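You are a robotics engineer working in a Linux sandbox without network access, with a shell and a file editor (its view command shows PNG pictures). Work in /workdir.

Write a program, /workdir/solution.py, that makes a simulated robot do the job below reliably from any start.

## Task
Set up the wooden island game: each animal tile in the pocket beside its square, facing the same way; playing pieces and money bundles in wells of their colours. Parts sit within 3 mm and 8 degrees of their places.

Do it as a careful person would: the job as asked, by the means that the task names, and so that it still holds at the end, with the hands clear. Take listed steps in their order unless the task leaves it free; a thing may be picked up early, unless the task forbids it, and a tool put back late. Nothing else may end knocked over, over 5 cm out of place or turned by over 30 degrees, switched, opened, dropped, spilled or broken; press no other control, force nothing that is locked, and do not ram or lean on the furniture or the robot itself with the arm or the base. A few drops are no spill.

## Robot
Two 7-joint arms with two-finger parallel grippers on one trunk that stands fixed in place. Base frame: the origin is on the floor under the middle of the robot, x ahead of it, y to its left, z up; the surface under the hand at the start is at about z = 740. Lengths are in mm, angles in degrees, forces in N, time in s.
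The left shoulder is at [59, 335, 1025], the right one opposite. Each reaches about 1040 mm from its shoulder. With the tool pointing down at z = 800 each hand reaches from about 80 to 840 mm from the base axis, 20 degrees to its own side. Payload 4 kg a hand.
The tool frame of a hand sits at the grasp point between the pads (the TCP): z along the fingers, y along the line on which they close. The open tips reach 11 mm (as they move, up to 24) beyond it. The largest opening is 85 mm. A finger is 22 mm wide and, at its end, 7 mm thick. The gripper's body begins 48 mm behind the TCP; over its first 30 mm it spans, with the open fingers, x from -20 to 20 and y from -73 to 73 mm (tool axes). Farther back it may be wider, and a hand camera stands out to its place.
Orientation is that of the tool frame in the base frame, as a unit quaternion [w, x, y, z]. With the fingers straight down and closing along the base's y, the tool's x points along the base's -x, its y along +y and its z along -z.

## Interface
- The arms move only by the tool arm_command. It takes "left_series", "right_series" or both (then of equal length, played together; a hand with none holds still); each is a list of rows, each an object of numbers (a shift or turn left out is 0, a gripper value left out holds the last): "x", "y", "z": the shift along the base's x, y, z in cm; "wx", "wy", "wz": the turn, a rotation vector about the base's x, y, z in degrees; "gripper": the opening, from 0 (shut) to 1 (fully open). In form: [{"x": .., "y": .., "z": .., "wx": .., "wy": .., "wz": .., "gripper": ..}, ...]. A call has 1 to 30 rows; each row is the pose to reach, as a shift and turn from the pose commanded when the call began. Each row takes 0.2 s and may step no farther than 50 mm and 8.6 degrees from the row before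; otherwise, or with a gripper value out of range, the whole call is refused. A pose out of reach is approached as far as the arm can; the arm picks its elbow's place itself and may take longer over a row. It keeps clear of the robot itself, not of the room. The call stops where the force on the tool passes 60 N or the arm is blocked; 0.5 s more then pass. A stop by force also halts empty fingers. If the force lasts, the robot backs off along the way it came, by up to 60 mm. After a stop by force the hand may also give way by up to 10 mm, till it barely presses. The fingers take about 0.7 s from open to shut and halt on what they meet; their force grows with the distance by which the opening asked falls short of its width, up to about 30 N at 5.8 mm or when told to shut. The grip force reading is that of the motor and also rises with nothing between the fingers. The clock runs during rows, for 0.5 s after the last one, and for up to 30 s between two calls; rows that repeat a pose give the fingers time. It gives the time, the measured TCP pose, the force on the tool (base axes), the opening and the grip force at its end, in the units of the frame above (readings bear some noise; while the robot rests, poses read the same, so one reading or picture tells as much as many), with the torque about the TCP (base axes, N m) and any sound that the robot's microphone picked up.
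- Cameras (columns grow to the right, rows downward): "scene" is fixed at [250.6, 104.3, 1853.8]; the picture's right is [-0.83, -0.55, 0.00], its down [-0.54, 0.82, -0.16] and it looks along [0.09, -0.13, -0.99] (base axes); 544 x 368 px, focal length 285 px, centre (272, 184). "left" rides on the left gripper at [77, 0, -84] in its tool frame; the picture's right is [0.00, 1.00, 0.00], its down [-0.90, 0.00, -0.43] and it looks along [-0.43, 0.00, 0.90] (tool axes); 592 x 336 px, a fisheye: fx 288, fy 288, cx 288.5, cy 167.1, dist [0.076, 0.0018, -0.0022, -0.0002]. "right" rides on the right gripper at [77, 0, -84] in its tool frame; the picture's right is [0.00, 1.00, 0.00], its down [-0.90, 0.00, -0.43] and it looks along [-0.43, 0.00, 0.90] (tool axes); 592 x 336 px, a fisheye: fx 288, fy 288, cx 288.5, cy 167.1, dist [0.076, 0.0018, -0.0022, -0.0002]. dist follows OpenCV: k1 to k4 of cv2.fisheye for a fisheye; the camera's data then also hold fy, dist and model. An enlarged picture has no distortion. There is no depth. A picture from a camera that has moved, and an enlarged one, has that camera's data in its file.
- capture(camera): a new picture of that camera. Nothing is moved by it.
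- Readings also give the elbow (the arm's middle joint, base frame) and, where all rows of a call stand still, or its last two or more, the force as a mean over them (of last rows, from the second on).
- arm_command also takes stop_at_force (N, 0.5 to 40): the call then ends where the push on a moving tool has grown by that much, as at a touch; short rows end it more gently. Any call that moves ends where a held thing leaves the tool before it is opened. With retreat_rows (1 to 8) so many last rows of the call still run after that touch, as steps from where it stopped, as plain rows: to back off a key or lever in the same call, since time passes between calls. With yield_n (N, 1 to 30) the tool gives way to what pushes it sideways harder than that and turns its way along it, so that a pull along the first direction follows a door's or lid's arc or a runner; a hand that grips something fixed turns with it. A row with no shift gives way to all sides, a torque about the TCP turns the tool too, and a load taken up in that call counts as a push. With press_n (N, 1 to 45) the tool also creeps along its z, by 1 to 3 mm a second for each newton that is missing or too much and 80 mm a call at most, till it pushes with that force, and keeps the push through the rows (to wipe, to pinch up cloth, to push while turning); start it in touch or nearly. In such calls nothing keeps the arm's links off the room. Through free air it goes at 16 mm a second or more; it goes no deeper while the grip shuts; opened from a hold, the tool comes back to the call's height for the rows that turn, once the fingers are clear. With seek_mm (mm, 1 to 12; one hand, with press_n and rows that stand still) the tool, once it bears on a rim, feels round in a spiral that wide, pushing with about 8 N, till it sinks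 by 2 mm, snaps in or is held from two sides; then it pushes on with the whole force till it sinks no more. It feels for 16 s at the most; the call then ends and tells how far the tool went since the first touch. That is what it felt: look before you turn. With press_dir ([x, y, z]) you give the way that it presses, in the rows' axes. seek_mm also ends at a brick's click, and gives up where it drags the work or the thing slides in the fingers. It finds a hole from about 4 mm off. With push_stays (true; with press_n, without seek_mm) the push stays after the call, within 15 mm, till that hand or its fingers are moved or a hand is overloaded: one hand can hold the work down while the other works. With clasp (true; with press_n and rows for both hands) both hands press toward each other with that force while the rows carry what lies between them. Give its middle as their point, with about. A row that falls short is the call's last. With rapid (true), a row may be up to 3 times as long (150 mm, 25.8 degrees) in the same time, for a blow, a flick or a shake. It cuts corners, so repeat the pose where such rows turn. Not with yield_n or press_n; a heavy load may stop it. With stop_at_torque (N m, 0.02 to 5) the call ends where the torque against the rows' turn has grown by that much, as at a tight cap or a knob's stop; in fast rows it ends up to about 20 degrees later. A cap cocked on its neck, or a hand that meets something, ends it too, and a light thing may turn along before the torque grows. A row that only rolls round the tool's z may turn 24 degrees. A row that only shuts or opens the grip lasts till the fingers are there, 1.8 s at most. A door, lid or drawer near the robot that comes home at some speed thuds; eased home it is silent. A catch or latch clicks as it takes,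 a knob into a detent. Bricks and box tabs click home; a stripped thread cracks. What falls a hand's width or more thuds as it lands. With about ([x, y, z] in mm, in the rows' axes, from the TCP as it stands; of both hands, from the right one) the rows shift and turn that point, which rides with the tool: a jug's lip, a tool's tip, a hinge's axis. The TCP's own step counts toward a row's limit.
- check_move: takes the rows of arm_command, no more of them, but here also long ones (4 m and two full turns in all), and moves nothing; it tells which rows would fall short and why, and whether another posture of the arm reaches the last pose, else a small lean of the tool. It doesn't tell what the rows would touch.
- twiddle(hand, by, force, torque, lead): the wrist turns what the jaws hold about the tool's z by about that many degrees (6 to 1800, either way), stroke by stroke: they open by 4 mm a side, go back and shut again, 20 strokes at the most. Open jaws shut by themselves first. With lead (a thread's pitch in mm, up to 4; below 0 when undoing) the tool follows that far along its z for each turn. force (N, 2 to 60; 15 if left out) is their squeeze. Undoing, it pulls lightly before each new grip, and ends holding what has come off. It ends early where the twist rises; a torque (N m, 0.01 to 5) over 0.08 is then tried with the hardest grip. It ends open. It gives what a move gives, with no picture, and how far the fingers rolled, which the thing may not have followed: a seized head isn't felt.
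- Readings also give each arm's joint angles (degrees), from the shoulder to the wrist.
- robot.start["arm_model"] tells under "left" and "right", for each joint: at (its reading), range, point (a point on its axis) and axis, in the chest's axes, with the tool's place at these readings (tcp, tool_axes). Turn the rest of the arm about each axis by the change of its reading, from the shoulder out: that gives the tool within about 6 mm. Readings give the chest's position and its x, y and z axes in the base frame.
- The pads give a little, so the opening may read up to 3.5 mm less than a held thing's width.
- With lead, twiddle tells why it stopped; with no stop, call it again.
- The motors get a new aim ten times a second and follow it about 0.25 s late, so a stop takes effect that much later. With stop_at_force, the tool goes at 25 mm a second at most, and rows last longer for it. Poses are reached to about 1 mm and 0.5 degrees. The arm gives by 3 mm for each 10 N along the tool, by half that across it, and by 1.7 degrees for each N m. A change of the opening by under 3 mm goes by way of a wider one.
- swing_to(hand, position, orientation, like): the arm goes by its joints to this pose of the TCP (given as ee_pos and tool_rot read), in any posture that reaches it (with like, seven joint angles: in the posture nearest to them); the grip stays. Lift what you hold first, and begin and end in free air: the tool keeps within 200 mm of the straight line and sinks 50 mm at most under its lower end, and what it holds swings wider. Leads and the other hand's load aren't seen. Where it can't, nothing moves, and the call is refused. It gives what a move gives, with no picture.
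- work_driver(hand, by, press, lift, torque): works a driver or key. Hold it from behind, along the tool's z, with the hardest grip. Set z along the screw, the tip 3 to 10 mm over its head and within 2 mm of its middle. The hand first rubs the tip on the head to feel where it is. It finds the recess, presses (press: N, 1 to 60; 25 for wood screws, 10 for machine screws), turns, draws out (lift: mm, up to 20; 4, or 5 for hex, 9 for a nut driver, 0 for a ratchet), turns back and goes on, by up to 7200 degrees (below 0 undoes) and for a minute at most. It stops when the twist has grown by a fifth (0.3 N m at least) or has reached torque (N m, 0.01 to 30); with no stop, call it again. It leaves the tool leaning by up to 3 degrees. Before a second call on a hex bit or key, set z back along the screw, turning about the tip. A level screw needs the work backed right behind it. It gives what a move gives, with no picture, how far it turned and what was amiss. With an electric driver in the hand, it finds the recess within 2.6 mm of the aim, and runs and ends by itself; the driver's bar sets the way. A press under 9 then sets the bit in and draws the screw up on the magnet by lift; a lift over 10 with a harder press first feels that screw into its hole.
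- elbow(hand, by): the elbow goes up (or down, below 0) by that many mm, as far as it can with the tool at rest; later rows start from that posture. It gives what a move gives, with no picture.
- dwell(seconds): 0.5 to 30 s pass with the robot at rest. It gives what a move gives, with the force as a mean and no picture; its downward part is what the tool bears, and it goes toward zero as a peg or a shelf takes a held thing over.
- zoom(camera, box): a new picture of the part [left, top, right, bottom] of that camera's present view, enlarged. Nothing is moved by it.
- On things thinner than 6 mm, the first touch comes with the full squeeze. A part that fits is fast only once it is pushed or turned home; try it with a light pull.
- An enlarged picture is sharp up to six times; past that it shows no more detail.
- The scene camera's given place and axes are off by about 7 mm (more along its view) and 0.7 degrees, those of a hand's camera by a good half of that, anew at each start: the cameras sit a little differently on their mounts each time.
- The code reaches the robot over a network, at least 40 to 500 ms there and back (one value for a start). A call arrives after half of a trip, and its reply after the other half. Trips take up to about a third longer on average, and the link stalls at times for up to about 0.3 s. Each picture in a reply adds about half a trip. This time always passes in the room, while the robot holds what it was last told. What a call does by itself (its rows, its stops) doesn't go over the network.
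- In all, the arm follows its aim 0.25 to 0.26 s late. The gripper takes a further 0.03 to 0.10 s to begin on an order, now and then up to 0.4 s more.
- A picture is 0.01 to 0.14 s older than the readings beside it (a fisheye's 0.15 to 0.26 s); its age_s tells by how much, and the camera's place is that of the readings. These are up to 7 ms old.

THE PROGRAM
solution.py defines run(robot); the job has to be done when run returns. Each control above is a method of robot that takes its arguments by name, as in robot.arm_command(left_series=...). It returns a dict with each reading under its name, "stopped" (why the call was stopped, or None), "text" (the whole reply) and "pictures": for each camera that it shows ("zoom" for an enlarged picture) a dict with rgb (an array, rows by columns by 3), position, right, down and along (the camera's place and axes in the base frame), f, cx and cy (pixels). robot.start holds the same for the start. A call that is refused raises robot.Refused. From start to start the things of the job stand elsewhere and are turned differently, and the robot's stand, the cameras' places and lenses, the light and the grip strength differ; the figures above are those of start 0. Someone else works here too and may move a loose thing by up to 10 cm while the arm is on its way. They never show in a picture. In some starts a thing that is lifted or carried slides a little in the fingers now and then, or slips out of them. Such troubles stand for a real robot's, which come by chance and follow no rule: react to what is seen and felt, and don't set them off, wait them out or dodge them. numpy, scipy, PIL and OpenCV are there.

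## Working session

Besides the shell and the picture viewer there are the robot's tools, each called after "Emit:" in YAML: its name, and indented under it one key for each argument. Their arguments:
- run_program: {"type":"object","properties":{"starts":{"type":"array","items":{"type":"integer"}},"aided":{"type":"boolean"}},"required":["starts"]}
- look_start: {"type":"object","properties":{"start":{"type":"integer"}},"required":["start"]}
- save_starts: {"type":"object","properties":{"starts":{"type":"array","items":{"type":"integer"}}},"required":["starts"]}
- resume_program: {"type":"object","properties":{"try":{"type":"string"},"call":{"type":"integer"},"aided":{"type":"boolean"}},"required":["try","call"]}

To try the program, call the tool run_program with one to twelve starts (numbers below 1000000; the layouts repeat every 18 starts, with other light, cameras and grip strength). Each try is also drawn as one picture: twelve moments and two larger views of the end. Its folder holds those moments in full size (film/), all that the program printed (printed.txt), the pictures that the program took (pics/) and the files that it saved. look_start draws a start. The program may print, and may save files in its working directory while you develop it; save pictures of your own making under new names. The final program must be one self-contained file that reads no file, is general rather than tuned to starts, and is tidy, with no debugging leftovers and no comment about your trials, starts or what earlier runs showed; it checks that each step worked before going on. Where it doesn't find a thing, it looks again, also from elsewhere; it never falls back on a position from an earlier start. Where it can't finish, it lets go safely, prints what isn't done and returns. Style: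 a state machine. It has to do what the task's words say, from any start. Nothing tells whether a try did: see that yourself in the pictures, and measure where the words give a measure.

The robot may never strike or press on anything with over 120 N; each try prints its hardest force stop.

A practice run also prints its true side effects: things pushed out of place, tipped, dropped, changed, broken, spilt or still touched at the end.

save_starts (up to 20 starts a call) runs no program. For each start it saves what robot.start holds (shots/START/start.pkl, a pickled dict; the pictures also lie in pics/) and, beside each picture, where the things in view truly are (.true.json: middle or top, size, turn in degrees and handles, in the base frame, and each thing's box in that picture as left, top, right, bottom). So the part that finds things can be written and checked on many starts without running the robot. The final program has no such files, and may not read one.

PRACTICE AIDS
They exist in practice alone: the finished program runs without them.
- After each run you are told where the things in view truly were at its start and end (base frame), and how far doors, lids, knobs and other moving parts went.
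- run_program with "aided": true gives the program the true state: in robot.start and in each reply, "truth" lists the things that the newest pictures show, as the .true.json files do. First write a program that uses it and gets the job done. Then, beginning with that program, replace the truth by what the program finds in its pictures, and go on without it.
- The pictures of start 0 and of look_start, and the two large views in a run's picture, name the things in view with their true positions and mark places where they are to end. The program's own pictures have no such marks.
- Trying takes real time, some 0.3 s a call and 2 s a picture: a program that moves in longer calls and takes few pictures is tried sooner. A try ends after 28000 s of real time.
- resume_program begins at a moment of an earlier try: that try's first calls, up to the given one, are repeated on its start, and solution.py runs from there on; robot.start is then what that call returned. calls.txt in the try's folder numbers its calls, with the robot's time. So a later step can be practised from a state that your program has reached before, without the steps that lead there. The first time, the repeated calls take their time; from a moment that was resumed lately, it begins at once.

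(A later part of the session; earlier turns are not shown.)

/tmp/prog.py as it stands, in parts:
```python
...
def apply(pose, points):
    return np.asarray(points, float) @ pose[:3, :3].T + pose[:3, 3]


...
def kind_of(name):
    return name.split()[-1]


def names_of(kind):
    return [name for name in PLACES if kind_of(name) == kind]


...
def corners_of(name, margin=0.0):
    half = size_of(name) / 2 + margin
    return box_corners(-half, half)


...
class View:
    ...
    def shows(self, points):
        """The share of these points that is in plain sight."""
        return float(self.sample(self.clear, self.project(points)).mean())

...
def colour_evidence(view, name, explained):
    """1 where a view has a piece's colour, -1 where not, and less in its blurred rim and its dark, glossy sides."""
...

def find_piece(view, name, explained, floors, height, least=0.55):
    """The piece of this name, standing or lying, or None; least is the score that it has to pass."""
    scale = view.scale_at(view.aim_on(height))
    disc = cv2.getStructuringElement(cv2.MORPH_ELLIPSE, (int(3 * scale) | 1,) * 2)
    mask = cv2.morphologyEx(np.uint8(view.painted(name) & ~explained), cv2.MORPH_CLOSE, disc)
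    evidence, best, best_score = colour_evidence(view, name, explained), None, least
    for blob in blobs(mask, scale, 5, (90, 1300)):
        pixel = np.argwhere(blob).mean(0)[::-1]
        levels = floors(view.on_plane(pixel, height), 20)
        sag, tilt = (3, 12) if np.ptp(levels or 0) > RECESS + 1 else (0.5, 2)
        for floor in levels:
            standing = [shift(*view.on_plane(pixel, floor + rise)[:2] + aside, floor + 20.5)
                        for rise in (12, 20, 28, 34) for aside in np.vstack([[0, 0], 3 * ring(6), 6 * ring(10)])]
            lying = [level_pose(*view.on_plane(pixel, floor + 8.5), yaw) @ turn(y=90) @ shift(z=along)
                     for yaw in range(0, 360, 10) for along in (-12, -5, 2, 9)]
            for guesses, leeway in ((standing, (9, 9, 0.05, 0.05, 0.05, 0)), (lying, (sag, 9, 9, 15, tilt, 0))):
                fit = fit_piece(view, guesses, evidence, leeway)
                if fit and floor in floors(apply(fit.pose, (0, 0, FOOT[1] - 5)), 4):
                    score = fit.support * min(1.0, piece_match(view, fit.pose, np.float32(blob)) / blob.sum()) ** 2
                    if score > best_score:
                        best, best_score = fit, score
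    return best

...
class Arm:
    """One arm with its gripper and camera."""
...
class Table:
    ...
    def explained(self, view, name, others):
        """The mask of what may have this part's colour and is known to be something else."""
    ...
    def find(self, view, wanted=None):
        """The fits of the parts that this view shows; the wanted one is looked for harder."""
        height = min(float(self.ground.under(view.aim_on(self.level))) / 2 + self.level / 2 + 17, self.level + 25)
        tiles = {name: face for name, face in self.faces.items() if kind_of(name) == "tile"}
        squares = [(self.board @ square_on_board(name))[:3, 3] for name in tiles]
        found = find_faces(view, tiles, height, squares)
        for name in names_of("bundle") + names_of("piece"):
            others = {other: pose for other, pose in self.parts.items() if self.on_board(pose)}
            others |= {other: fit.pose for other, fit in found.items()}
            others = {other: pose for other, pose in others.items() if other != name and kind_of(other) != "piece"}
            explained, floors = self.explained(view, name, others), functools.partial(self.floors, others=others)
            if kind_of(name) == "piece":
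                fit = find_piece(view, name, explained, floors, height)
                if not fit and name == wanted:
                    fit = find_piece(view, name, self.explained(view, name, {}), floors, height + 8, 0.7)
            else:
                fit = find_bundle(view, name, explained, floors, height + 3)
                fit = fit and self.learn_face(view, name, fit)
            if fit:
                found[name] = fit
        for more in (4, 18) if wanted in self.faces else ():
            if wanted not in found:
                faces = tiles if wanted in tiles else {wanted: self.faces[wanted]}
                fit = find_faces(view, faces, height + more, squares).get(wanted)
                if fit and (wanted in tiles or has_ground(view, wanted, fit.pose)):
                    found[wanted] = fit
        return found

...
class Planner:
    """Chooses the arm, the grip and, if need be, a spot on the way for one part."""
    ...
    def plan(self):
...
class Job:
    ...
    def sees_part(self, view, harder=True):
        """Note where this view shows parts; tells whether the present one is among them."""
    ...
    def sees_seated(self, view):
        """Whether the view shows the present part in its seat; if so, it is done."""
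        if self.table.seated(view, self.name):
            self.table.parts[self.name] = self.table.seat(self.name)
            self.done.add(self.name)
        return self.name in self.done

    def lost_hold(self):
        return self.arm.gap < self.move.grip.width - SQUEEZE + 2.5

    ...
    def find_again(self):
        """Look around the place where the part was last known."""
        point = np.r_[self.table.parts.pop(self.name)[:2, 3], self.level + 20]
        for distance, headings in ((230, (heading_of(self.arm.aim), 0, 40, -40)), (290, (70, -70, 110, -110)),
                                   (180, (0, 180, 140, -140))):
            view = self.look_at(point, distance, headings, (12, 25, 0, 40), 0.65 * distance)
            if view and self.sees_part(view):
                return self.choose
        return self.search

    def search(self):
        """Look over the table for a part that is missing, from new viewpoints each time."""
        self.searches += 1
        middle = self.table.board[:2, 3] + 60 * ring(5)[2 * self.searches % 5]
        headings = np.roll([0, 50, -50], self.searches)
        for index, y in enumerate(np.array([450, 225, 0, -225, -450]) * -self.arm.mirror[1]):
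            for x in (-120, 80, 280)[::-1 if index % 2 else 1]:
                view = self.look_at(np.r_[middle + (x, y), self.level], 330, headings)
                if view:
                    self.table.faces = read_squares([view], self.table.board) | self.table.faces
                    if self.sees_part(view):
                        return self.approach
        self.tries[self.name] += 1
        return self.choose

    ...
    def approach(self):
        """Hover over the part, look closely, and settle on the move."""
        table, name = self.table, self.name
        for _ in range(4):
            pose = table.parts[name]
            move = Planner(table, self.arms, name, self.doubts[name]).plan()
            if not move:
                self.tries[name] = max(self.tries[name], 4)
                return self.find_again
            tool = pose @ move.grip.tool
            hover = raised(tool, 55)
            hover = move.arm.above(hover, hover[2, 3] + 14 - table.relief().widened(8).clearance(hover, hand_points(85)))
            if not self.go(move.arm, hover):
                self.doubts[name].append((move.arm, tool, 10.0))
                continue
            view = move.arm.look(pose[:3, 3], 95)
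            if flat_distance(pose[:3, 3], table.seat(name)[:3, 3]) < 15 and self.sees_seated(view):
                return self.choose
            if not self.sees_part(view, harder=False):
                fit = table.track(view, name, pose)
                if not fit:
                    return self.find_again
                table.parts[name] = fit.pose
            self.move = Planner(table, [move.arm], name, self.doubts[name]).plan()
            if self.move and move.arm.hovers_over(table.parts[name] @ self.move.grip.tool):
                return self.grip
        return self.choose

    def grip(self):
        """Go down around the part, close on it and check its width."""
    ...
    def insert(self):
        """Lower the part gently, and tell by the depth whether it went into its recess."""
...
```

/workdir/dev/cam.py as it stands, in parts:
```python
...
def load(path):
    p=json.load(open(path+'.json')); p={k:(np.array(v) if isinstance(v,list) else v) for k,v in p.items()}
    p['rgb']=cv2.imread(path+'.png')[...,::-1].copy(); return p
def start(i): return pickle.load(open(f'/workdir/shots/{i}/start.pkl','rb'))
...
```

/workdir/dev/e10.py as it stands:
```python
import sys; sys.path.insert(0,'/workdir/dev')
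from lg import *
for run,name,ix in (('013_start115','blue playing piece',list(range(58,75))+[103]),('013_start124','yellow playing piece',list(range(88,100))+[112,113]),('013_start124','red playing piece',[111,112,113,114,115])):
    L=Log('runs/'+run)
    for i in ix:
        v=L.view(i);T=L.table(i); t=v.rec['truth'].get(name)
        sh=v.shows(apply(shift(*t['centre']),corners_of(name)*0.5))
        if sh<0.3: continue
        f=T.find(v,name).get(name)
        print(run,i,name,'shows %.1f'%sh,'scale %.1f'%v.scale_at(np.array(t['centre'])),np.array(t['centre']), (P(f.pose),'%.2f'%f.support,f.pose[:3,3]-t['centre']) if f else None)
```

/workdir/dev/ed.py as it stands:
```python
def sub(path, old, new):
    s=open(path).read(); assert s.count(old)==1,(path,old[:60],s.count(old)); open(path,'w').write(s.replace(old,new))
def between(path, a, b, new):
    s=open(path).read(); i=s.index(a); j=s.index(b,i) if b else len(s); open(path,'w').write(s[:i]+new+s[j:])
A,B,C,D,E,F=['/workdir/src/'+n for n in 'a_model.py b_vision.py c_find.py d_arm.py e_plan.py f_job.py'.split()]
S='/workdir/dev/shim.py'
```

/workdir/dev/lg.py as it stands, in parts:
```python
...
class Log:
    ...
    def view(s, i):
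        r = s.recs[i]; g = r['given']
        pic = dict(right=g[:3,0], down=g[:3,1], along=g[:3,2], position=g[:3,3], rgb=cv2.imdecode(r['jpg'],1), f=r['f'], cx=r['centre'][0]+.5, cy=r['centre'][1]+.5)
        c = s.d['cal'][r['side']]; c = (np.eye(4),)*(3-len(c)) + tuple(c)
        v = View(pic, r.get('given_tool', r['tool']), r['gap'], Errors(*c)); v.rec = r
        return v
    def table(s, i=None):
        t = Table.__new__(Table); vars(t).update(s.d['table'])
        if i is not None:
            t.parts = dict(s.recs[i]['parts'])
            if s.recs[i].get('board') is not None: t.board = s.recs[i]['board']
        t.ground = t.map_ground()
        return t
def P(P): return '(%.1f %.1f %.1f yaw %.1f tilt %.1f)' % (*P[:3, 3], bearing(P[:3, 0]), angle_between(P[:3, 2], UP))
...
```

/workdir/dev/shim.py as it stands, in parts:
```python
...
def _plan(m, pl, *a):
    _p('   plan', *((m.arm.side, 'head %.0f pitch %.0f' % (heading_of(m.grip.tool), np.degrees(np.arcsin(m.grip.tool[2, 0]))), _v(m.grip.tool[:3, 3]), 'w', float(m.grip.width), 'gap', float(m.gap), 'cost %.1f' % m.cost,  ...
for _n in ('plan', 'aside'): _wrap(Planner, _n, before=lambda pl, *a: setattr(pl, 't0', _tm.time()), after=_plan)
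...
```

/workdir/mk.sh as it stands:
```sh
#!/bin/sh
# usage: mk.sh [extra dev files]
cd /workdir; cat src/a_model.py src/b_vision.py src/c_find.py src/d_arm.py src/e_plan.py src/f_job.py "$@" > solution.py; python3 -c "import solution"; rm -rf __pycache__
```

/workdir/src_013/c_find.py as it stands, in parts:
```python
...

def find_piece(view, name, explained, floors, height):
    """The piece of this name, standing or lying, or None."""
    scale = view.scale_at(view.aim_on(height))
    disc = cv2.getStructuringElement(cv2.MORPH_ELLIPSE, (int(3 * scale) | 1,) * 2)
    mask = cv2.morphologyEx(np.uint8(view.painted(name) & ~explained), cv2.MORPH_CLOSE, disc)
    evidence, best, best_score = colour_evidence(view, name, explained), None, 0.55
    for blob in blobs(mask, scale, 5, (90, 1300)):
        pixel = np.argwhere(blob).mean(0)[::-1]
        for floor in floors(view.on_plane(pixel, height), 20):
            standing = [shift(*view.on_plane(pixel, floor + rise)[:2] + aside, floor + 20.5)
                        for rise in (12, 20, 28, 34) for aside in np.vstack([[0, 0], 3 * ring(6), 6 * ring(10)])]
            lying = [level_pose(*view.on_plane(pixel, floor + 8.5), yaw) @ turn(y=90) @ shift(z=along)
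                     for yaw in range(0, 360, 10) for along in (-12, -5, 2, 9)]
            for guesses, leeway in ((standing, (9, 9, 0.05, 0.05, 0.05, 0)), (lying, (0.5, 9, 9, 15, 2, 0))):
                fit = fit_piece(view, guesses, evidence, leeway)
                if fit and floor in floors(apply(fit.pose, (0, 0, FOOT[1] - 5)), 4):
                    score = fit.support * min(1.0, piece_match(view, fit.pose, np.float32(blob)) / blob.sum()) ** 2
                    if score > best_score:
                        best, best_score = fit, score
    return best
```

```bash
cd /workdir && PYTHONPATH=dev python3 - <<'EOF'
from ed import *
sub(C, '''def find_piece(view, name, explained, floors, height, least=0.55):
    """The piece of this name, standing or lying, or None; least is the score that it has to pass."""''', '''def find_piece(view, name, explained, floors, height):
    """The piece of this name, standing or lying, or None. Where the floors differ, it may lie aslant."""''')
sub(C, '''colour_evidence(view, name, explained), None, least''', '''colour_evidence(view, name, explained), None, 0.55''')
sub(E, '''                    fit = find_piece(view, name, self.explained(view, name, {}), floors, height + 8, 0.7)
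''', '''                    alike = {other: pose for other, pose in others.items() if colour_of(other) == colour_of(name)}
                    fit = find_piece(view, name, self.explained(view, name, alike), floors, height + 8)
''')
sub(A, '''def names_of(kind):''', '''def colour_of(name):
    return name.split()[0]


def names_of(kind):''')
sub(F, '''    def lost_hold(self):''', '''    def finds_again(self, view):
        """Whether the view shows the missing part, loose or fallen into its seat."""
        seat = apply(self.table.seat(self.name), corners_of(self.name))
        return view.shows(seat) > 0.99 and self.sees_seated(view) or self.sees_part(view)

    def lost_hold(self):''')
sub(F, '''            if view and self.sees_part(view):
                return self.choose
        return self.search
''', '''            if view and self.finds_again(view):
                return self.choose
        return self.search
''')
sub(F, '''                    if self.sees_part(view):
                        return self.approach
''', '''                    if self.finds_again(view):
                        return self.choose if self.name in self.done else self.approach
''')
sub(F, '''            if view and self.sees_part(view):
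                return self.choose
        return self.find_again
''', '''            if view and self.finds_again(view):
                return self.choose
        return self.find_again
''')
sub(F, '''self.sees_part(view, harder=False)''', '''self.sees_part(view, harder=kind_of(name) == "piece")''')
EOF
python3 dev/e10.py | cut -c1-170
cat > dev/x2.py <<'EOF'
import sys; sys.path.insert(0,'/workdir/dev')
from lg import *
import pickle,time
class R: start=pickle.load(open(sorted(__import__('glob').glob('/workdir/shots/*/start.pkl'))[0],'rb'))
R.start.setdefault('stopped',None); R.start.setdefault('text','')
for run,name,i in (('013_start115','blue playing piece',61),('013_start124','yellow playing piece',89),('013_start124','yellow playing piece',92),('013_start124','red playing piece',112),('013_start124','red playing piece',114)):
    L=Log('runs/'+run); v=L.view(i); T=L.table(i); T.parts[name]=T.find(v,name)[name].pose
    arms=[Arm(R,'right'),Arm(R,'left')]; t=time.time()
    m=Planner(T,arms,name,[]).plan()
    print(run,name,P(T.parts[name]), m and (m.arm.side,'pitch %.0f'%np.degrees(np.arcsin(m.grip.tool[2,0])),m.grip.width,m.gap,round(m.cost,1),m.final,P(m.goal)),'%.1fs'%(time.time()-t))
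EOF
python3 dev/x2.py
```

```text
013_start115 59 blue playing piece shows 1.0 scale 2.8 [302. 459. 760.] ('(302.6 459.1 760.0 yaw 0.0 tilt 0.0)', '0.67', array([0.56, 0.13, 0.05]))
013_start115 61 blue playing piece shows 1.0 scale 1.8 [294. 202. 785.] ('(294.8 202.3 785.0 yaw -0.0 tilt 0.0)', '0.77', array([0.78, 0.29, 0.05]))
013_start115 62 blue playing piece shows 1.0 scale 2.1 [294. 202. 785.] ('(294.3 202.0 785.0 yaw 0.0 tilt 0.0)', '0.68', array([ 0.31, -0.02,  0.05]))
013_start115 71 blue playing piece shows 0.4 scale 1.4 [294. 202. 785.] ('(294.3 202.6 785.0 yaw 0.0 tilt 0.0)', '0.81', array([0.3 , 0.63, 0.05]))
013_start115 72 blue playing piece shows 1.0 scale 1.5 [294. 202. 785.] ('(294.4 202.0 785.0 yaw 0.0 tilt 0.0)', '0.77', array([ 0.44, -0.02,  0.05]))
013_start115 103 blue playing piece shows 1.0 scale 1.5 [294. 202. 785.] ('(294.9 202.3 785.0 yaw -0.0 tilt 0.0)', '0.66', array([0.92, 0.28, 0.05]))
013_start124 88 yellow playing piece shows 1.0 scale 1.9 [421. -61. 773.] ('(421.3 -61.7 770.5 yaw 140.4 tilt 100.8)', '0.85', array([ 0.33, -0.68, -2.53]))
013_start124 89 yellow playing piece shows 1.0 scale 1.7 [421. -61. 773.] ('(421.3 -61.7 771.8 yaw -34.5 tilt 85.3)', '0.92', array([ 0.28, -0.66, -1.21]))
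013_start124 91 yellow playing piece shows 1.0 scale 2.2 [421. -61. 773.] ('(421.5 -61.6 771.4 yaw 128.2 tilt 97.7)', '0.81', array([ 0.45, -0.57, -1.59]))
013_start124 92 yellow playing piece shows 1.0 scale 1.6 [421. -61. 773.] ('(422.1 -61.1 770.0 yaw 145.8 tilt 104.2)', '0.86', array([ 1.1 , -0.13, -3.03]))
013_start124 93 yellow playing piece shows 0.8 scale 3.0 [421. -61. 773.] ('(421.7 -62.0 774.2 yaw -37.9 tilt 86.2)', '0.79', array([ 0.7 , -1.  ,  1.16]))
013_start124 112 yellow playing piece shows 1.0 scale 1.7 [421. -61. 773.] ('(423.0 -60.6 773.2 yaw -37.6 tilt 85.9)', '0.90', array([1.96, 0.44, 0.18]))
013_start124 113 yellow playing piece shows 1.0 scale 1.7 [421. -61. 773.] ('(422.2 -60.4 772.8 yaw -35.1 tilt 84.5)', '0.87', array([ 1.2 ,  0.58, -0.23]))
013_start124 112 red playing piece shows 1.0 scale 1.9 [528.  21. 771.] ('(528.9 21.7 770.3 yaw -79.8 tilt 112.5)', '0.85', array([ 0.95,  0.73, -0.67]))
013_start124 113 red playing piece shows 1.0 scale 1.9 [528.  21. 771.] ('(528.2 21.4 768.4 yaw -79.6 tilt 110.4)', '0.69', array([ 0.16,  0.4 , -2.62]))
013_start124 114 red playing piece shows 1.0 scale 2.0 [528.  21. 771.] ('(528.8 20.6 770.2 yaw -81.2 tilt 100.7)', '0.63', array([ 0.83, -0.39, -0.81]))
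013_start124 115 red playing piece shows 1.0 scale 2.0 [528.  21. 771.] ('(528.4 21.3 768.5 yaw -79.7 tilt 111.1)', '0.71', array([ 0.4 ,  0.27, -2.46]))
013_start115 blue playing piece (294.8 202.3 785.0 yaw -0.0 tilt 0.0) ('left', 'pitch 0', np.float64(18.0), np.float64(31.0), 2.3, True, '(283.6 -164.4 772.0 yaw -0.1 tilt 0.0)') 1.2s
013_start124 yellow playing piece (421.3 -61.7 771.8 yaw -34.5 tilt 85.3) ('right', 'pitch 65', np.float64(18.0), np.float64(31.0), 3.8, False, '(635.0 -200.0 759.4 yaw 0.0 tilt 0.0)') 3.2s
013_start124 yellow playing piece (422.1 -61.1 770.0 yaw 145.8 tilt 104.2) ('right', 'pitch 75', 18.0, 31.0, 2.9, False, '(410.0 -150.0 756.9 yaw -125.9 tilt 90.0)') 0.5s
013_start124 red playing piece (528.9 21.7 770.3 yaw -79.8 tilt 112.5) ('right', 'pitch 75', 18.0, 31.0, 2.8, False, '(410.0 -150.0 756.9 yaw -168.2 tilt 90.0)') 0.4s
013_start124 red playing piece (528.8 20.6 770.2 yaw -81.2 tilt 100.7) ('left', 'pitch -75', 18.0, 31.0, 2.8, False, '(410.0 -150.0 756.9 yaw -170.6 tilt 90.0)') 0.4s
```

```bash
cd /workdir && ./mk.sh dev/shim.py dev/drops.py && rm -rf src_014 && cp -r src src_014
```

```text
(no output)
```

Emit:
run_program:
  starts: [115,124,200,203,205,208,210,212,214,217]
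  aided: true

```text
start 115: the program ran to its end; ended at 1565 s after 660 calls; force stops 0; side effects: none; picture: runs/014_start115/film.png
truly, at the start (base frame, mm): pink moth tile middle [357.0, 389.0, 755.0], turned 179.0 degrees; purple squid tile middle [459.0, -293.0, 755.0], turned -153.0 degrees; blue whale tile middle [224.0, 354.0, 755.0], turned 156.0 degrees; green turtle tile middle [365.0, -255.0, 755.0], turned -20.0 degrees; orange carp tile middle [337.0, 284.0, 755.0], turned 1.0 degrees; grey heron tile middle [265.0, -253.0, 755.0], turned -89.0 degrees; yellow fish tile middle [416.0, -416.0, 746.0], turned 81.0 degrees; teal starfish tile middle [227.0, 446.0, 746.0], turned -7.0 degrees; red beetle tile middle [304.0, -455.0, 746.0], turned -176.0 degrees; beige crab tile middle [435.0, 314.0, 755.0], turned 96.0 degrees; brown snail tile middle [395.0, 508.0, 746.0], turned -164.0 degrees; black hen tile middle [276.0, -324.0, 755.0], turned -58.0 degrees; red playing piece middle [558.0, -334.0, 769.0], turned 153.0 degrees; yellow playing piece middle [644.0, 150.0, 760.0], turned -48.0 degrees; green playing piece middle [521.0, -313.0, 769.0], turned 163.0 degrees; blue playing piece middle [302.0, 459.0, 760.0], turned -103.0 degrees
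truly, at the end (base frame, mm): pink moth tile middle [288.0, 198.0, 758.0], turned -90.0 degrees; purple squid tile middle [288.0, 136.0, 758.0], turned -90.0 degrees; blue whale tile middle [288.0, 74.0, 758.0], turned -90.0 degrees; green turtle tile middle [288.0, 12.0, 758.0], turned -90.0 degrees; orange carp tile middle [288.0, -50.0, 758.0], turned -90.0 degrees; grey heron tile middle [413.0, -165.0, 758.0], turned 0.0 degrees; yellow fish tile middle [538.0, -158.0, 758.0], turned 90.0 degrees; teal starfish tile middle [538.0, -96.0, 758.0], turned 90.0 degrees; red beetle tile middle [538.0, -34.0, 758.0], turned 90.0 degrees; beige crab tile middle [538.0, 28.0, 758.0], turned 90.0 degrees; brown snail tile middle [538.0, 90.0, 758.0], turned 90.0 degrees; black hen tile middle [413.0, 205.0, 758.0], turned -180.0 degrees; red playing piece middle [329.0, -121.0, 772.0], turned 166.0 degrees; yellow playing piece middle [328.0, -166.0, 772.0], turned -47.0 degrees; green playing piece middle [284.0, -120.0, 772.0], turned 163.0 degrees; blue playing piece middle [285.0, -166.0, 772.0], turned -104.0 degrees
: 6.0, 'green money bundle': 2, 'blue money bundle': 2} real 2571
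........................................................................................................................................................................................................
........................................................................................................................................................................................................
........................................................................................................................................................................................................
........................................................................................................................................................................................................
........................................................................................................................................................................................................
........................................................................................................................................................................................................
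........................................................................................................................................................................................................
........................................................................................................................................................................................................
........................................................................................................................................................................................................
........................................................................................................................................................................................................
........................................................................................................................................................................................................
........................................................................................................................................................................................................
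1564.5 END done 20 []

start 124: the program ran to its end; ended at 1280 s after 617 calls; force stops 0; side effects: none; picture: runs/014_start124/film.png
truly, at the start (base frame, mm): pink moth tile middle [451.0, 583.0, 746.0], turned 173.0 degrees; purple squid tile middle [425.0, -153.0, 755.0], turned -88.0 degrees; blue whale tile middle [213.0, 376.0, 752.0], turned -174.0 degrees; green turtle tile middle [345.0, -153.0, 755.0], turned -87.0 degrees; orange carp tile middle [345.0, 393.0, 755.0], turned -90.0 degrees; grey heron tile middle [265.0, -153.0, 755.0], turned -89.0 degrees; yellow fish tile middle [529.0, -223.0, 755.0], turned -118.0 degrees; teal starfish tile middle [250.0, 463.0, 755.0], turned -88.0 degrees; red beetle tile middle [345.0, -231.0, 755.0], turned -92.0 degrees; beige crab tile middle [425.0, 393.0, 755.0], turned -93.0 degrees; brown snail tile middle [325.0, 568.0, 746.0], turned -113.0 degrees; black hen tile middle [266.0, -291.0, 746.0], turned 86.0 degrees; red playing piece middle [665.0, -36.0, 760.0], turned 39.0 degrees; yellow playing piece middle [622.0, 31.0, 760.0], turned -9.0 degrees; green playing piece middle [373.0, -325.0, 760.0], turned 145.0 degrees; blue playing piece middle [622.0, 304.0, 760.0], turned -100.0 degrees
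truly, at the end (base frame, mm): pink moth tile middle [288.0, 298.0, 758.0], turned -90.0 degrees; purple squid tile middle [288.0, 236.0, 758.0], turned -90.0 degrees; blue whale tile middle [287.0, 174.0, 758.0], turned -90.0 degrees; green turtle tile middle [288.0, 112.0, 758.0], turned -90.0 degrees; orange carp tile middle [288.0, 50.0, 758.0], turned -90.0 degrees; grey heron tile middle [413.0, -65.0, 758.0], turned 0.0 degrees; yellow fish tile middle [538.0, -58.0, 758.0], turned 90.0 degrees; teal starfish tile middle [538.0, 4.0, 758.0], turned 90.0 degrees; red beetle tile middle [538.0, 66.0, 758.0], turned 90.0 degrees; beige crab tile middle [538.0, 128.0, 758.0], turned 90.0 degrees; brown snail tile middle [538.0, 190.0, 758.0], turned 90.0 degrees; black hen tile middle [413.0, 305.0, 758.0], turned -180.0 degrees; red playing piece middle [328.0, -21.0, 772.0], turned 40.0 degrees; yellow playing piece middle [327.0, -65.0, 772.0], turned -10.0 degrees; green playing piece middle [284.0, -21.0, 772.0], turned -147.0 degrees; blue playing piece middle [284.0, -65.0, 772.0], turned -101.0 degrees
': 2, 'purple money bundle': 2, 'blue money bundle': 2} real 2459
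........................................................................................................................................................................................................
........................................................................................................................................................................................................
........................................................................................................................................................................................................
........................................................................................................................................................................................................
........................................................................................................................................................................................................
........................................................................................................................................................................................................
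........................................................................................................................................................................................................
........................................................................................................................................................................................................
........................................................................................................................................................................................................
........................................................................................................................................................................................................
........................................................................................................................................................................................................
........................................................................................................................................................................................................
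1280.1 END done 20 []

start 200: the program ran to its end; ended at 1353 s after 662 calls; force stops 0; side effects: none; picture: runs/014_start200/film.png
truly, at the start (base frame, mm): pink moth tile middle [475.0, 271.0, 755.0], turned -94.0 degrees; purple squid tile middle [475.0, -353.0, 755.0], turned -88.0 degrees; blue whale tile middle [287.0, 205.0, 755.0], turned 101.0 degrees; green turtle tile middle [395.0, -353.0, 755.0], turned -87.0 degrees; orange carp tile middle [395.0, 193.0, 755.0], turned -90.0 degrees; grey heron tile middle [315.0, -353.0, 755.0], turned -89.0 degrees; yellow fish tile middle [475.0, -431.0, 755.0], turned -86.0 degrees; teal starfish tile middle [279.0, 321.0, 753.0], turned 142.0 degrees; red beetle tile middle [415.0, -504.0, 746.0], turned -177.0 degrees; beige crab tile middle [475.0, 193.0, 755.0], turned -93.0 degrees; brown snail tile middle [395.0, 271.0, 755.0], turned -89.0 degrees; black hen tile middle [271.0, -446.0, 754.0], turned 152.0 degrees; red playing piece middle [666.0, -237.0, 760.0], turned -7.0 degrees; yellow playing piece middle [668.0, -9.0, 760.0], turned 174.0 degrees; green playing piece middle [706.0, -257.0, 760.0], turned 9.0 degrees; blue playing piece middle [714.0, -31.0, 760.0], turned 138.0 degrees
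truly, at the end (base frame, mm): pink moth tile middle [338.0, 98.0, 758.0], turned -90.0 degrees; purple squid tile middle [338.0, 36.0, 758.0], turned -90.0 degrees; blue whale tile middle [338.0, -25.0, 758.0], turned -90.0 degrees; green turtle tile middle [338.0, -88.0, 758.0], turned -90.0 degrees; orange carp tile middle [338.0, -150.0, 758.0], turned -90.0 degrees; grey heron tile middle [463.0, -265.0, 758.0], turned 0.0 degrees; yellow fish tile middle [588.0, -258.0, 758.0], turned 90.0 degrees; teal starfish tile middle [589.0, -195.0, 758.0], turned 90.0 degrees; red beetle tile middle [588.0, -133.0, 758.0], turned 90.0 degrees; beige crab tile middle [589.0, -72.0, 758.0], turned 90.0 degrees; brown snail tile middle [589.0, -10.0, 758.0], turned 90.0 degrees; black hen tile middle [463.0, 105.0, 758.0], turned -180.0 degrees; red playing piece middle [378.0, -220.0, 772.0], turned 45.0 degrees; yellow playing piece middle [377.0, -264.0, 772.0], turned 169.0 degrees; green playing piece middle [333.0, -221.0, 772.0], turned 12.0 degrees; blue playing piece middle [334.0, -265.0, 772.0], turned 137.0 degrees
 3, 'red playing piece': 4.0, 'purple money bundle': 2} real 2410
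........................................................................................................................................................................................................
........................................................................................................................................................................................................
........................................................................................................................................................................................................
........................................................................................................................................................................................................
........................................................................................................................................................................................................
........................................................................................................................................................................................................
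........................................................................................................................................................................................................
........................................................................................................................................................................................................
........................................................................................................................................................................................................
........................................................................................................................................................................................................
........................................................................................................................................................................................................
........................................................................................................................................................................................................
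1352.9 END done 20 []

start 203: the program ran to its end; ended at 1546 s after 662 calls; force stops 0; side effects: none; picture: runs/014_start203/film.png
truly, at the start (base frame, mm): pink moth tile middle [425.0, 321.0, 755.0], turned -94.0 degrees; purple squid tile middle [404.0, -361.0, 755.0], turned -83.0 degrees; blue whale tile middle [250.0, 228.0, 755.0], turned -94.0 degrees; green turtle tile middle [330.0, -357.0, 755.0], turned 88.0 degrees; orange carp tile middle [345.0, 243.0, 755.0], turned -90.0 degrees; grey heron tile middle [265.0, -303.0, 755.0], turned -89.0 degrees; yellow fish tile middle [495.0, -381.0, 755.0], turned -2.0 degrees; teal starfish tile middle [278.0, 317.0, 755.0], turned 85.0 degrees; red beetle tile middle [394.0, -479.0, 746.0], turned 108.0 degrees; beige crab tile middle [425.0, 243.0, 755.0], turned -93.0 degrees; brown snail tile middle [424.0, 424.0, 746.0], turned -41.0 degrees; black hen tile middle [237.0, -431.0, 753.0], turned 27.0 degrees; red playing piece middle [607.0, -199.0, 760.0], turned 93.0 degrees; yellow playing piece middle [610.0, 137.0, 760.0], turned -5.0 degrees; green playing piece middle [699.0, -154.0, 760.0], turned -45.0 degrees; blue playing piece middle [601.0, 86.0, 760.0], turned -112.0 degrees
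truly, at the end (base frame, mm): pink moth tile middle [287.0, 148.0, 758.0], turned -90.0 degrees; purple squid tile middle [288.0, 86.0, 758.0], turned -90.0 degrees; blue whale tile middle [288.0, 24.0, 758.0], turned -90.0 degrees; green turtle tile middle [288.0, -38.0, 758.0], turned -90.0 degrees; orange carp tile middle [288.0, -99.0, 758.0], turned -90.0 degrees; grey heron tile middle [413.0, -215.0, 758.0], turned 0.0 degrees; yellow fish tile middle [538.0, -208.0, 758.0], turned 90.0 degrees; teal starfish tile middle [538.0, -146.0, 758.0], turned 90.0 degrees; red beetle tile middle [538.0, -84.0, 758.0], turned 90.0 degrees; beige crab tile middle [539.0, -22.0, 758.0], turned 90.0 degrees; brown snail tile middle [538.0, 40.0, 758.0], turned 90.0 degrees; black hen tile middle [413.0, 155.0, 758.0], turned 180.0 degrees; red playing piece middle [329.0, -172.0, 772.0], turned 102.0 degrees; yellow playing piece middle [328.0, -215.0, 772.0], turned -34.0 degrees; green playing piece middle [284.0, -172.0, 772.0], turned -16.0 degrees; blue playing piece middle [284.0, -216.0, 772.0], turned -60.0 degrees
e': 2, 'green money bundle': 2, 'blue money bundle': 2} real 2588
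........................................................................................................................................................................................................
........................................................................................................................................................................................................
........................................................................................................................................................................................................
........................................................................................................................................................................................................
........................................................................................................................................................................................................
........................................................................................................................................................................................................
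........................................................................................................................................................................................................
........................................................................................................................................................................................................
........................................................................................................................................................................................................
........................................................................................................................................................................................................
........................................................................................................................................................................................................
........................................................................................................................................................................................................
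1545.6 END done 20 []

start 205: the program ran to its end; ended at 1428 s after 679 calls; force stops 0; side effects: none; picture: runs/014_start205/film.png
truly, at the start (base frame, mm): pink moth tile middle [357.0, 389.0, 755.0], turned 179.0 degrees; purple squid tile middle [459.0, -293.0, 755.0], turned -153.0 degrees; blue whale tile middle [224.0, 354.0, 755.0], turned 156.0 degrees; green turtle tile middle [365.0, -255.0, 755.0], turned -20.0 degrees; orange carp tile middle [337.0, 284.0, 755.0], turned 1.0 degrees; grey heron tile middle [265.0, -253.0, 755.0], turned -89.0 degrees; yellow fish tile middle [416.0, -416.0, 746.0], turned 81.0 degrees; teal starfish tile middle [227.0, 446.0, 746.0], turned -7.0 degrees; red beetle tile middle [304.0, -455.0, 746.0], turned -176.0 degrees; beige crab tile middle [435.0, 314.0, 755.0], turned 96.0 degrees; brown snail tile middle [395.0, 508.0, 746.0], turned -164.0 degrees; black hen tile middle [276.0, -324.0, 755.0], turned -58.0 degrees; red playing piece middle [558.0, -334.0, 769.0], turned 153.0 degrees; yellow playing piece middle [644.0, 150.0, 760.0], turned -48.0 degrees; green playing piece middle [521.0, -313.0, 769.0], turned 163.0 degrees; blue playing piece middle [302.0, 459.0, 760.0], turned -103.0 degrees
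truly, at the end (base frame, mm): pink moth tile middle [288.0, 198.0, 758.0], turned -90.0 degrees; purple squid tile middle [288.0, 137.0, 758.0], turned -90.0 degrees; blue whale tile middle [288.0, 74.0, 758.0], turned -90.0 degrees; green turtle tile middle [288.0, 12.0, 758.0], turned -90.0 degrees; orange carp tile middle [288.0, -50.0, 758.0], turned -90.0 degrees; grey heron tile middle [413.0, -164.0, 758.0], turned 0.0 degrees; yellow fish tile middle [538.0, -158.0, 758.0], turned 90.0 degrees; teal starfish tile middle [538.0, -96.0, 758.0], turned 90.0 degrees; red beetle tile middle [538.0, -34.0, 758.0], turned 90.0 degrees; beige crab tile middle [538.0, 28.0, 758.0], turned 90.0 degrees; brown snail tile middle [538.0, 91.0, 758.0], turned 90.0 degrees; black hen tile middle [412.0, 205.0, 758.0], turned 180.0 degrees; red playing piece middle [328.0, -121.0, 772.0], turned -135.0 degrees; yellow playing piece middle [328.0, -164.0, 772.0], turned -34.0 degrees; green playing piece middle [284.0, -121.0, 772.0], turned 164.0 degrees; blue playing piece middle [284.0, -165.0, 772.0], turned -135.0 degrees
 2, 'red playing piece': 2.5, 'purple money bundle': 2} real 2631
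........................................................................................................................................................................................................
........................................................................................................................................................................................................
........................................................................................................................................................................................................
........................................................................................................................................................................................................
........................................................................................................................................................................................................
........................................................................................................................................................................................................
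........................................................................................................................................................................................................
........................................................................................................................................................................................................
........................................................................................................................................................................................................
........................................................................................................................................................................................................
........................................................................................................................................................................................................
........................................................................................................................................................................................................
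1427.6 END done 20 []

start 208: the program ran to its end; ended at 1389 s after 677 calls; force stops 0; side effects: none; picture: runs/014_start208/film.png
truly, at the start (base frame, mm): pink moth tile middle [422.0, 303.0, 755.0], turned -74.0 degrees; purple squid tile middle [425.0, -303.0, 755.0], turned -88.0 degrees; blue whale tile middle [251.0, 238.0, 755.0], turned -9.0 degrees; green turtle tile middle [345.0, -303.0, 755.0], turned -87.0 degrees; orange carp tile middle [345.0, 243.0, 755.0], turned -90.0 degrees; grey heron tile middle [265.0, -303.0, 755.0], turned -89.0 degrees; yellow fish tile middle [502.0, -321.0, 755.0], turned 63.0 degrees; teal starfish tile middle [231.0, 379.0, 752.0], turned -167.0 degrees; red beetle tile middle [345.0, -381.0, 755.0], turned -92.0 degrees; beige crab tile middle [425.0, 243.0, 755.0], turned -93.0 degrees; brown snail tile middle [408.0, 428.0, 746.0], turned -115.0 degrees; black hen tile middle [251.0, -491.0, 746.0], turned 131.0 degrees; red playing piece middle [653.0, -69.0, 760.0], turned -3.0 degrees; yellow playing piece middle [677.0, 284.0, 760.0], turned 104.0 degrees; green playing piece middle [581.0, -393.0, 769.0], turned 158.0 degrees; blue playing piece middle [634.0, 312.0, 760.0], turned -134.0 degrees
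truly, at the end (base frame, mm): pink moth tile middle [288.0, 148.0, 758.0], turned -90.0 degrees; purple squid tile middle [288.0, 86.0, 758.0], turned -90.0 degrees; blue whale tile middle [288.0, 24.0, 758.0], turned -90.0 degrees; green turtle tile middle [288.0, -37.0, 758.0], turned -90.0 degrees; orange carp tile middle [288.0, -100.0, 758.0], turned -90.0 degrees; grey heron tile middle [413.0, -215.0, 758.0], turned 0.0 degrees; yellow fish tile middle [539.0, -208.0, 758.0], turned 90.0 degrees; teal starfish tile middle [538.0, -145.0, 758.0], turned 90.0 degrees; red beetle tile middle [538.0, -84.0, 758.0], turned 90.0 degrees; beige crab tile middle [538.0, -21.0, 758.0], turned 90.0 degrees; brown snail tile middle [538.0, 40.0, 758.0], turned 90.0 degrees; black hen tile middle [413.0, 155.0, 758.0], turned -180.0 degrees; red playing piece middle [329.0, -171.0, 772.0], turned -4.0 degrees; yellow playing piece middle [329.0, -215.0, 772.0], turned 75.0 degrees; green playing piece middle [749.0, -413.0, 748.0], turned 140.0 degrees; blue playing piece middle [285.0, -215.0, 772.0], turned -135.0 degrees
undle': 2, 'blue money bundle': 2} real 2481
........................................................................................................................................................................................................
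........................................................................................................................................................................................................
........................................................................................................................................................................................................
........................................................................................................................................................................................................
........................................................................................................................................................................................................
........................................................................................................................................................................................................
........................................................................................................................................................................................................
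........................................................................................................................................................................................................
........................................................................................................................................................................................................
........................................................................................................................................................................................................
........................................................................................................................................................................................................
........................................................................................................................................................................................................
1388.7 END done 19 ['green playing piece']

start 210: the program ran to its end; ended at 1366 s after 696 calls; force stops 0; side effects: none; picture: runs/014_start210/film.png
truly, at the start (base frame, mm): pink moth tile middle [525.0, 371.0, 755.0], turned -94.0 degrees; purple squid tile middle [534.0, -303.0, 755.0], turned -96.0 degrees; blue whale tile middle [368.0, 283.0, 755.0], turned 106.0 degrees; green turtle tile middle [445.0, -253.0, 755.0], turned -87.0 degrees; orange carp tile middle [445.0, 293.0, 755.0], turned -90.0 degrees; grey heron tile middle [322.0, -294.0, 754.0], turned 88.0 degrees; yellow fish tile middle [489.0, -428.0, 746.0], turned -90.0 degrees; teal starfish tile middle [335.0, 370.0, 755.0], turned 115.0 degrees; red beetle tile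 middle [445.0, -331.0, 755.0], turned -92.0 degrees; beige crab tile middle [525.0, 293.0, 755.0], turned -93.0 degrees; brown snail tile middle [415.0, 397.0, 755.0], turned 139.0 degrees; black hen tile middle [343.0, -432.0, 746.0], turned -10.0 degrees; red playing piece middle [731.0, -55.0, 760.0], turned -40.0 degrees; yellow playing piece middle [656.0, 266.0, 769.0], turned 110.0 degrees; green playing piece middle [775.0, -323.0, 760.0], turned 15.0 degrees; blue playing piece middle [515.0, 436.0, 760.0], turned -16.0 degrees
truly, at the end (base frame, mm): pink moth tile middle [388.0, 198.0, 758.0], turned -90.0 degrees; purple squid tile middle [388.0, 136.0, 758.0], turned -90.0 degrees; blue whale tile middle [388.0, 74.0, 758.0], turned -90.0 degrees; green turtle tile middle [388.0, 11.0, 758.0], turned -90.0 degrees; orange carp tile middle [388.0, -50.0, 758.0], turned -90.0 degrees; grey heron tile middle [513.0, -165.0, 758.0], turned 0.0 degrees; yellow fish tile middle [639.0, -158.0, 758.0], turned 90.0 degrees; teal starfish tile middle [638.0, -96.0, 758.0], turned 90.0 degrees; red beetle tile middle [637.0, -35.0, 758.0], turned 90.0 degrees; beige crab tile middle [638.0, 27.0, 758.0], turned 90.0 degrees; brown snail tile middle [638.0, 90.0, 758.0], turned 90.0 degrees; black hen tile middle [513.0, 206.0, 758.0], turned -180.0 degrees; red playing piece middle [428.0, -121.0, 772.0], turned -10.0 degrees; yellow playing piece middle [428.0, -164.0, 772.0], turned -72.0 degrees; green playing piece middle [384.0, -121.0, 772.0], turned -44.0 degrees; blue playing piece middle [384.0, -166.0, 772.0], turned 15.0 degrees
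': 2, 'purple money bundle': 2, 'blue money bundle': 2} real 2481
........................................................................................................................................................................................................
........................................................................................................................................................................................................
........................................................................................................................................................................................................
........................................................................................................................................................................................................
........................................................................................................................................................................................................
........................................................................................................................................................................................................
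........................................................................................................................................................................................................
........................................................................................................................................................................................................
........................................................................................................................................................................................................
........................................................................................................................................................................................................
........................................................................................................................................................................................................
........................................................................................................................................................................................................
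1366.3 END done 20 []

start 212: the program ran to its end; ended at 2806 s after 1129 calls; force stops 0; side effects: none; picture: runs/014_start212/film.png
truly, at the start (base frame, mm): pink moth tile middle [475.0, 371.0, 755.0], turned -94.0 degrees; purple squid tile middle [477.0, -271.0, 755.0], turned -60.0 degrees; blue whale tile middle [312.0, 304.0, 755.0], turned 58.0 degrees; green turtle tile middle [365.0, -269.0, 755.0], turned -103.0 degrees; orange carp tile middle [395.0, 293.0, 755.0], turned -90.0 degrees; grey heron tile middle [285.0, -246.0, 755.0], turned 12.0 degrees; yellow fish tile middle [462.0, -380.0, 753.0], turned -177.0 degrees; teal starfish tile middle [342.0, 439.0, 751.0], turned 49.0 degrees; red beetle tile middle [395.0, -331.0, 755.0], turned -92.0 degrees; beige crab tile middle [475.0, 293.0, 755.0], turned -93.0 degrees; brown snail tile middle [395.0, 371.0, 755.0], turned -89.0 degrees; black hen tile middle [338.0, -396.0, 751.0], turned -121.0 degrees; red playing piece middle [725.0, 94.0, 760.0], turned 47.0 degrees; yellow playing piece middle [776.0, 69.0, 760.0], turned -31.0 degrees; green playing piece middle [466.0, -459.0, 760.0], turned -162.0 degrees; blue playing piece middle [706.0, 229.0, 760.0], turned -64.0 degrees
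truly, at the end (base frame, mm): pink moth tile middle [337.0, 199.0, 758.0], turned -90.0 degrees; purple squid tile middle [338.0, 136.0, 758.0], turned -90.0 degrees; blue whale tile middle [338.0, 75.0, 758.0], turned -90.0 degrees; green turtle tile middle [338.0, 12.0, 758.0], turned -90.0 degrees; orange carp tile middle [338.0, -49.0, 758.0], turned -90.0 degrees; grey heron tile middle [463.0, -165.0, 758.0], turned 0.0 degrees; yellow fish tile middle [588.0, -158.0, 758.0], turned 90.0 degrees; teal starfish tile middle [588.0, -96.0, 758.0], turned 90.0 degrees; red beetle tile middle [589.0, -34.0, 758.0], turned 90.0 degrees; beige crab tile middle [588.0, 28.0, 758.0], turned 90.0 degrees; brown snail tile middle [588.0, 90.0, 758.0], turned 90.0 degrees; black hen tile middle [463.0, 205.0, 758.0], turned -180.0 degrees; red playing piece middle [378.0, -121.0, 772.0], turned -69.0 degrees; yellow playing piece middle [441.0, -126.0, 776.0], turned -59.0 degrees; green playing piece middle [334.0, -121.0, 772.0], turned -137.0 degrees; blue playing piece middle [353.0, -146.0, 776.0], turned -74.0 degrees
.......................................................................................................................................
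........................................................................................................................................................................................................
........................................................................................................................................................................................................
........................................................................................................................................................................................................
........................................................................................................................................................................................................
........................................................................................................................................................................................................
........................................................................................................................................................................................................
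........................................................................................................................................................................................................
........................................................................................................................................................................................................
........................................................................................................................................................................................................
........................................................................................................................................................................................................
........................................................................................................................................................................................................
2805.6 END done 14 ['blue playing piece', 'yellow playing piece', 'green money bundle', 'pink money bundle', 'purple money bundle', 'blue money bundle']

start 214: the program ran to its end; ended at 1426 s after 725 calls; force stops 0; side effects: none; picture: runs/014_start214/film.png
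truly, at the start (base frame, mm): pink moth tile middle [451.0, 583.0, 746.0], turned 173.0 degrees; purple squid tile middle [425.0, -153.0, 755.0], turned -88.0 degrees; blue whale tile middle [213.0, 376.0, 752.0], turned -174.0 degrees; green turtle tile middle [345.0, -153.0, 755.0], turned -87.0 degrees; orange carp tile middle [345.0, 393.0, 755.0], turned -90.0 degrees; grey heron tile middle [265.0, -153.0, 755.0], turned -89.0 degrees; yellow fish tile middle [529.0, -223.0, 755.0], turned -118.0 degrees; teal starfish tile middle [250.0, 463.0, 755.0], turned -88.0 degrees; red beetle tile middle [345.0, -231.0, 755.0], turned -92.0 degrees; beige crab tile middle [425.0, 393.0, 755.0], turned -93.0 degrees; brown snail tile middle [325.0, 567.0, 746.0], turned -113.0 degrees; black hen tile middle [265.0, -291.0, 746.0], turned 86.0 degrees; red playing piece middle [665.0, -36.0, 760.0], turned 39.0 degrees; yellow playing piece middle [622.0, 31.0, 760.0], turned -9.0 degrees; green playing piece middle [373.0, -326.0, 760.0], turned 145.0 degrees; blue playing piece middle [622.0, 304.0, 760.0], turned -100.0 degrees
truly, at the end (base frame, mm): pink moth tile middle [288.0, 298.0, 758.0], turned -90.0 degrees; purple squid tile middle [288.0, 236.0, 758.0], turned -90.0 degrees; blue whale tile middle [288.0, 174.0, 758.0], turned -90.0 degrees; green turtle tile middle [288.0, 112.0, 758.0], turned -90.0 degrees; orange carp tile middle [288.0, 51.0, 758.0], turned -90.0 degrees; grey heron tile middle [413.0, -65.0, 758.0], turned 0.0 degrees; yellow fish tile middle [538.0, -58.0, 758.0], turned 90.0 degrees; teal starfish tile middle [538.0, 4.0, 758.0], turned 90.0 degrees; red beetle tile middle [538.0, 66.0, 758.0], turned 90.0 degrees;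 beige crab tile middle [538.0, 129.0, 758.0], turned 90.0 degrees; brown snail tile middle [539.0, 190.0, 758.0], turned 90.0 degrees; black hen tile middle [413.0, 305.0, 758.0], turned 180.0 degrees; red playing piece middle [327.0, -21.0, 772.0], turned 68.0 degrees; yellow playing piece middle [328.0, -64.0, 772.0], turned 15.0 degrees; green playing piece middle [284.0, -20.0, 772.0], turned 104.0 degrees; blue playing piece middle [283.0, -66.0, 772.0], turned -133.0 degrees
': 2.5, 'red playing piece': 2, 'blue money bundle': 2} real 2754
........................................................................................................................................................................................................
........................................................................................................................................................................................................
........................................................................................................................................................................................................
........................................................................................................................................................................................................
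........................................................................................................................................................................................................
........................................................................................................................................................................................................
........................................................................................................................................................................................................
........................................................................................................................................................................................................
........................................................................................................................................................................................................
........................................................................................................................................................................................................
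........................................................................................................................................................................................................
........................................................................................................................................................................................................
1426.0 END done 20 []

start 217: the program ran to its end; ended at 2498 s after 1042 calls; force stops 0; side effects: none; picture: runs/014_start217/film.png
truly, at the start (base frame, mm): pink moth tile middle [530.0, 474.0, 753.0], turned -142.0 degrees; purple squid tile middle [525.0, -203.0, 755.0], turned -88.0 degrees; blue whale tile middle [365.0, 343.0, 755.0], turned -92.0 degrees; green turtle tile middle [445.0, -203.0, 755.0], turned -87.0 degrees; orange carp tile middle [447.0, 357.0, 755.0], turned 83.0 degrees; grey heron tile middle [365.0, -203.0, 755.0], turned -89.0 degrees; yellow fish tile middle [485.0, -391.0, 746.0], turned 169.0 degrees; teal starfish tile middle [365.0, 421.0, 755.0], turned -92.0 degrees; red beetle tile middle [445.0, -281.0, 755.0], turned -92.0 degrees; beige crab tile middle [525.0, 343.0, 755.0], turned -93.0 degrees; brown snail tile middle [445.0, 421.0, 755.0], turned -89.0 degrees; black hen tile middle [326.0, -340.0, 751.0], turned 53.0 degrees; red playing piece middle [776.0, 92.0, 760.0], turned -46.0 degrees; yellow playing piece middle [740.0, 290.0, 760.0], turned 32.0 degrees; green playing piece middle [419.0, -352.0, 760.0], turned -44.0 degrees; blue playing piece middle [769.0, 140.0, 760.0], turned -76.0 degrees
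truly, at the end (base frame, mm): pink moth tile middle [388.0, 248.0, 758.0], turned -90.0 degrees; purple squid tile middle [388.0, 186.0, 758.0], turned -90.0 degrees; blue whale tile middle [388.0, 124.0, 758.0], turned -90.0 degrees; green turtle tile middle [388.0, 62.0, 758.0], turned -90.0 degrees; orange carp tile middle [388.0, 0.0, 758.0], turned -90.0 degrees; grey heron tile middle [513.0, -115.0, 758.0], turned 0.0 degrees; yellow fish tile middle [638.0, -107.0, 758.0], turned 90.0 degrees; teal starfish tile middle [639.0, -46.0, 758.0], turned 90.0 degrees; red beetle tile middle [638.0, 16.0, 758.0], turned 90.0 degrees; beige crab tile middle [638.0, 79.0, 758.0], turned 90.0 degrees; brown snail tile middle [638.0, 140.0, 758.0], turned 90.0 degrees; black hen tile middle [513.0, 255.0, 758.0], turned 180.0 degrees; red playing piece middle [429.0, -72.0, 772.0], turned 106.0 degrees; yellow playing piece middle [428.0, -115.0, 772.0], turned 15.0 degrees; green playing piece middle [384.0, -71.0, 772.0], turned -44.0 degrees; blue playing piece middle [635.0, 47.0, 764.0], turned -92.0 degrees
ndle': 2, 'purple money bundle': 2} real 4356
........................................................................................................................................................................................................
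........................................................................................................................................................................................................
........................................................................................................................................................................................................
........................................................................................................................................................................................................
........................................................................................................................................................................................................
........................................................................................................................................................................................................
........................................................................................................................................................................................................
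........................................................................................................................................................................................................
........................................................................................................................................................................................................
........................................................................................................................................................................................................
........................................................................................................................................................................................................
........................................................................................................................................................................................................
2498.2 END done 19 ['blue playing piece']
```

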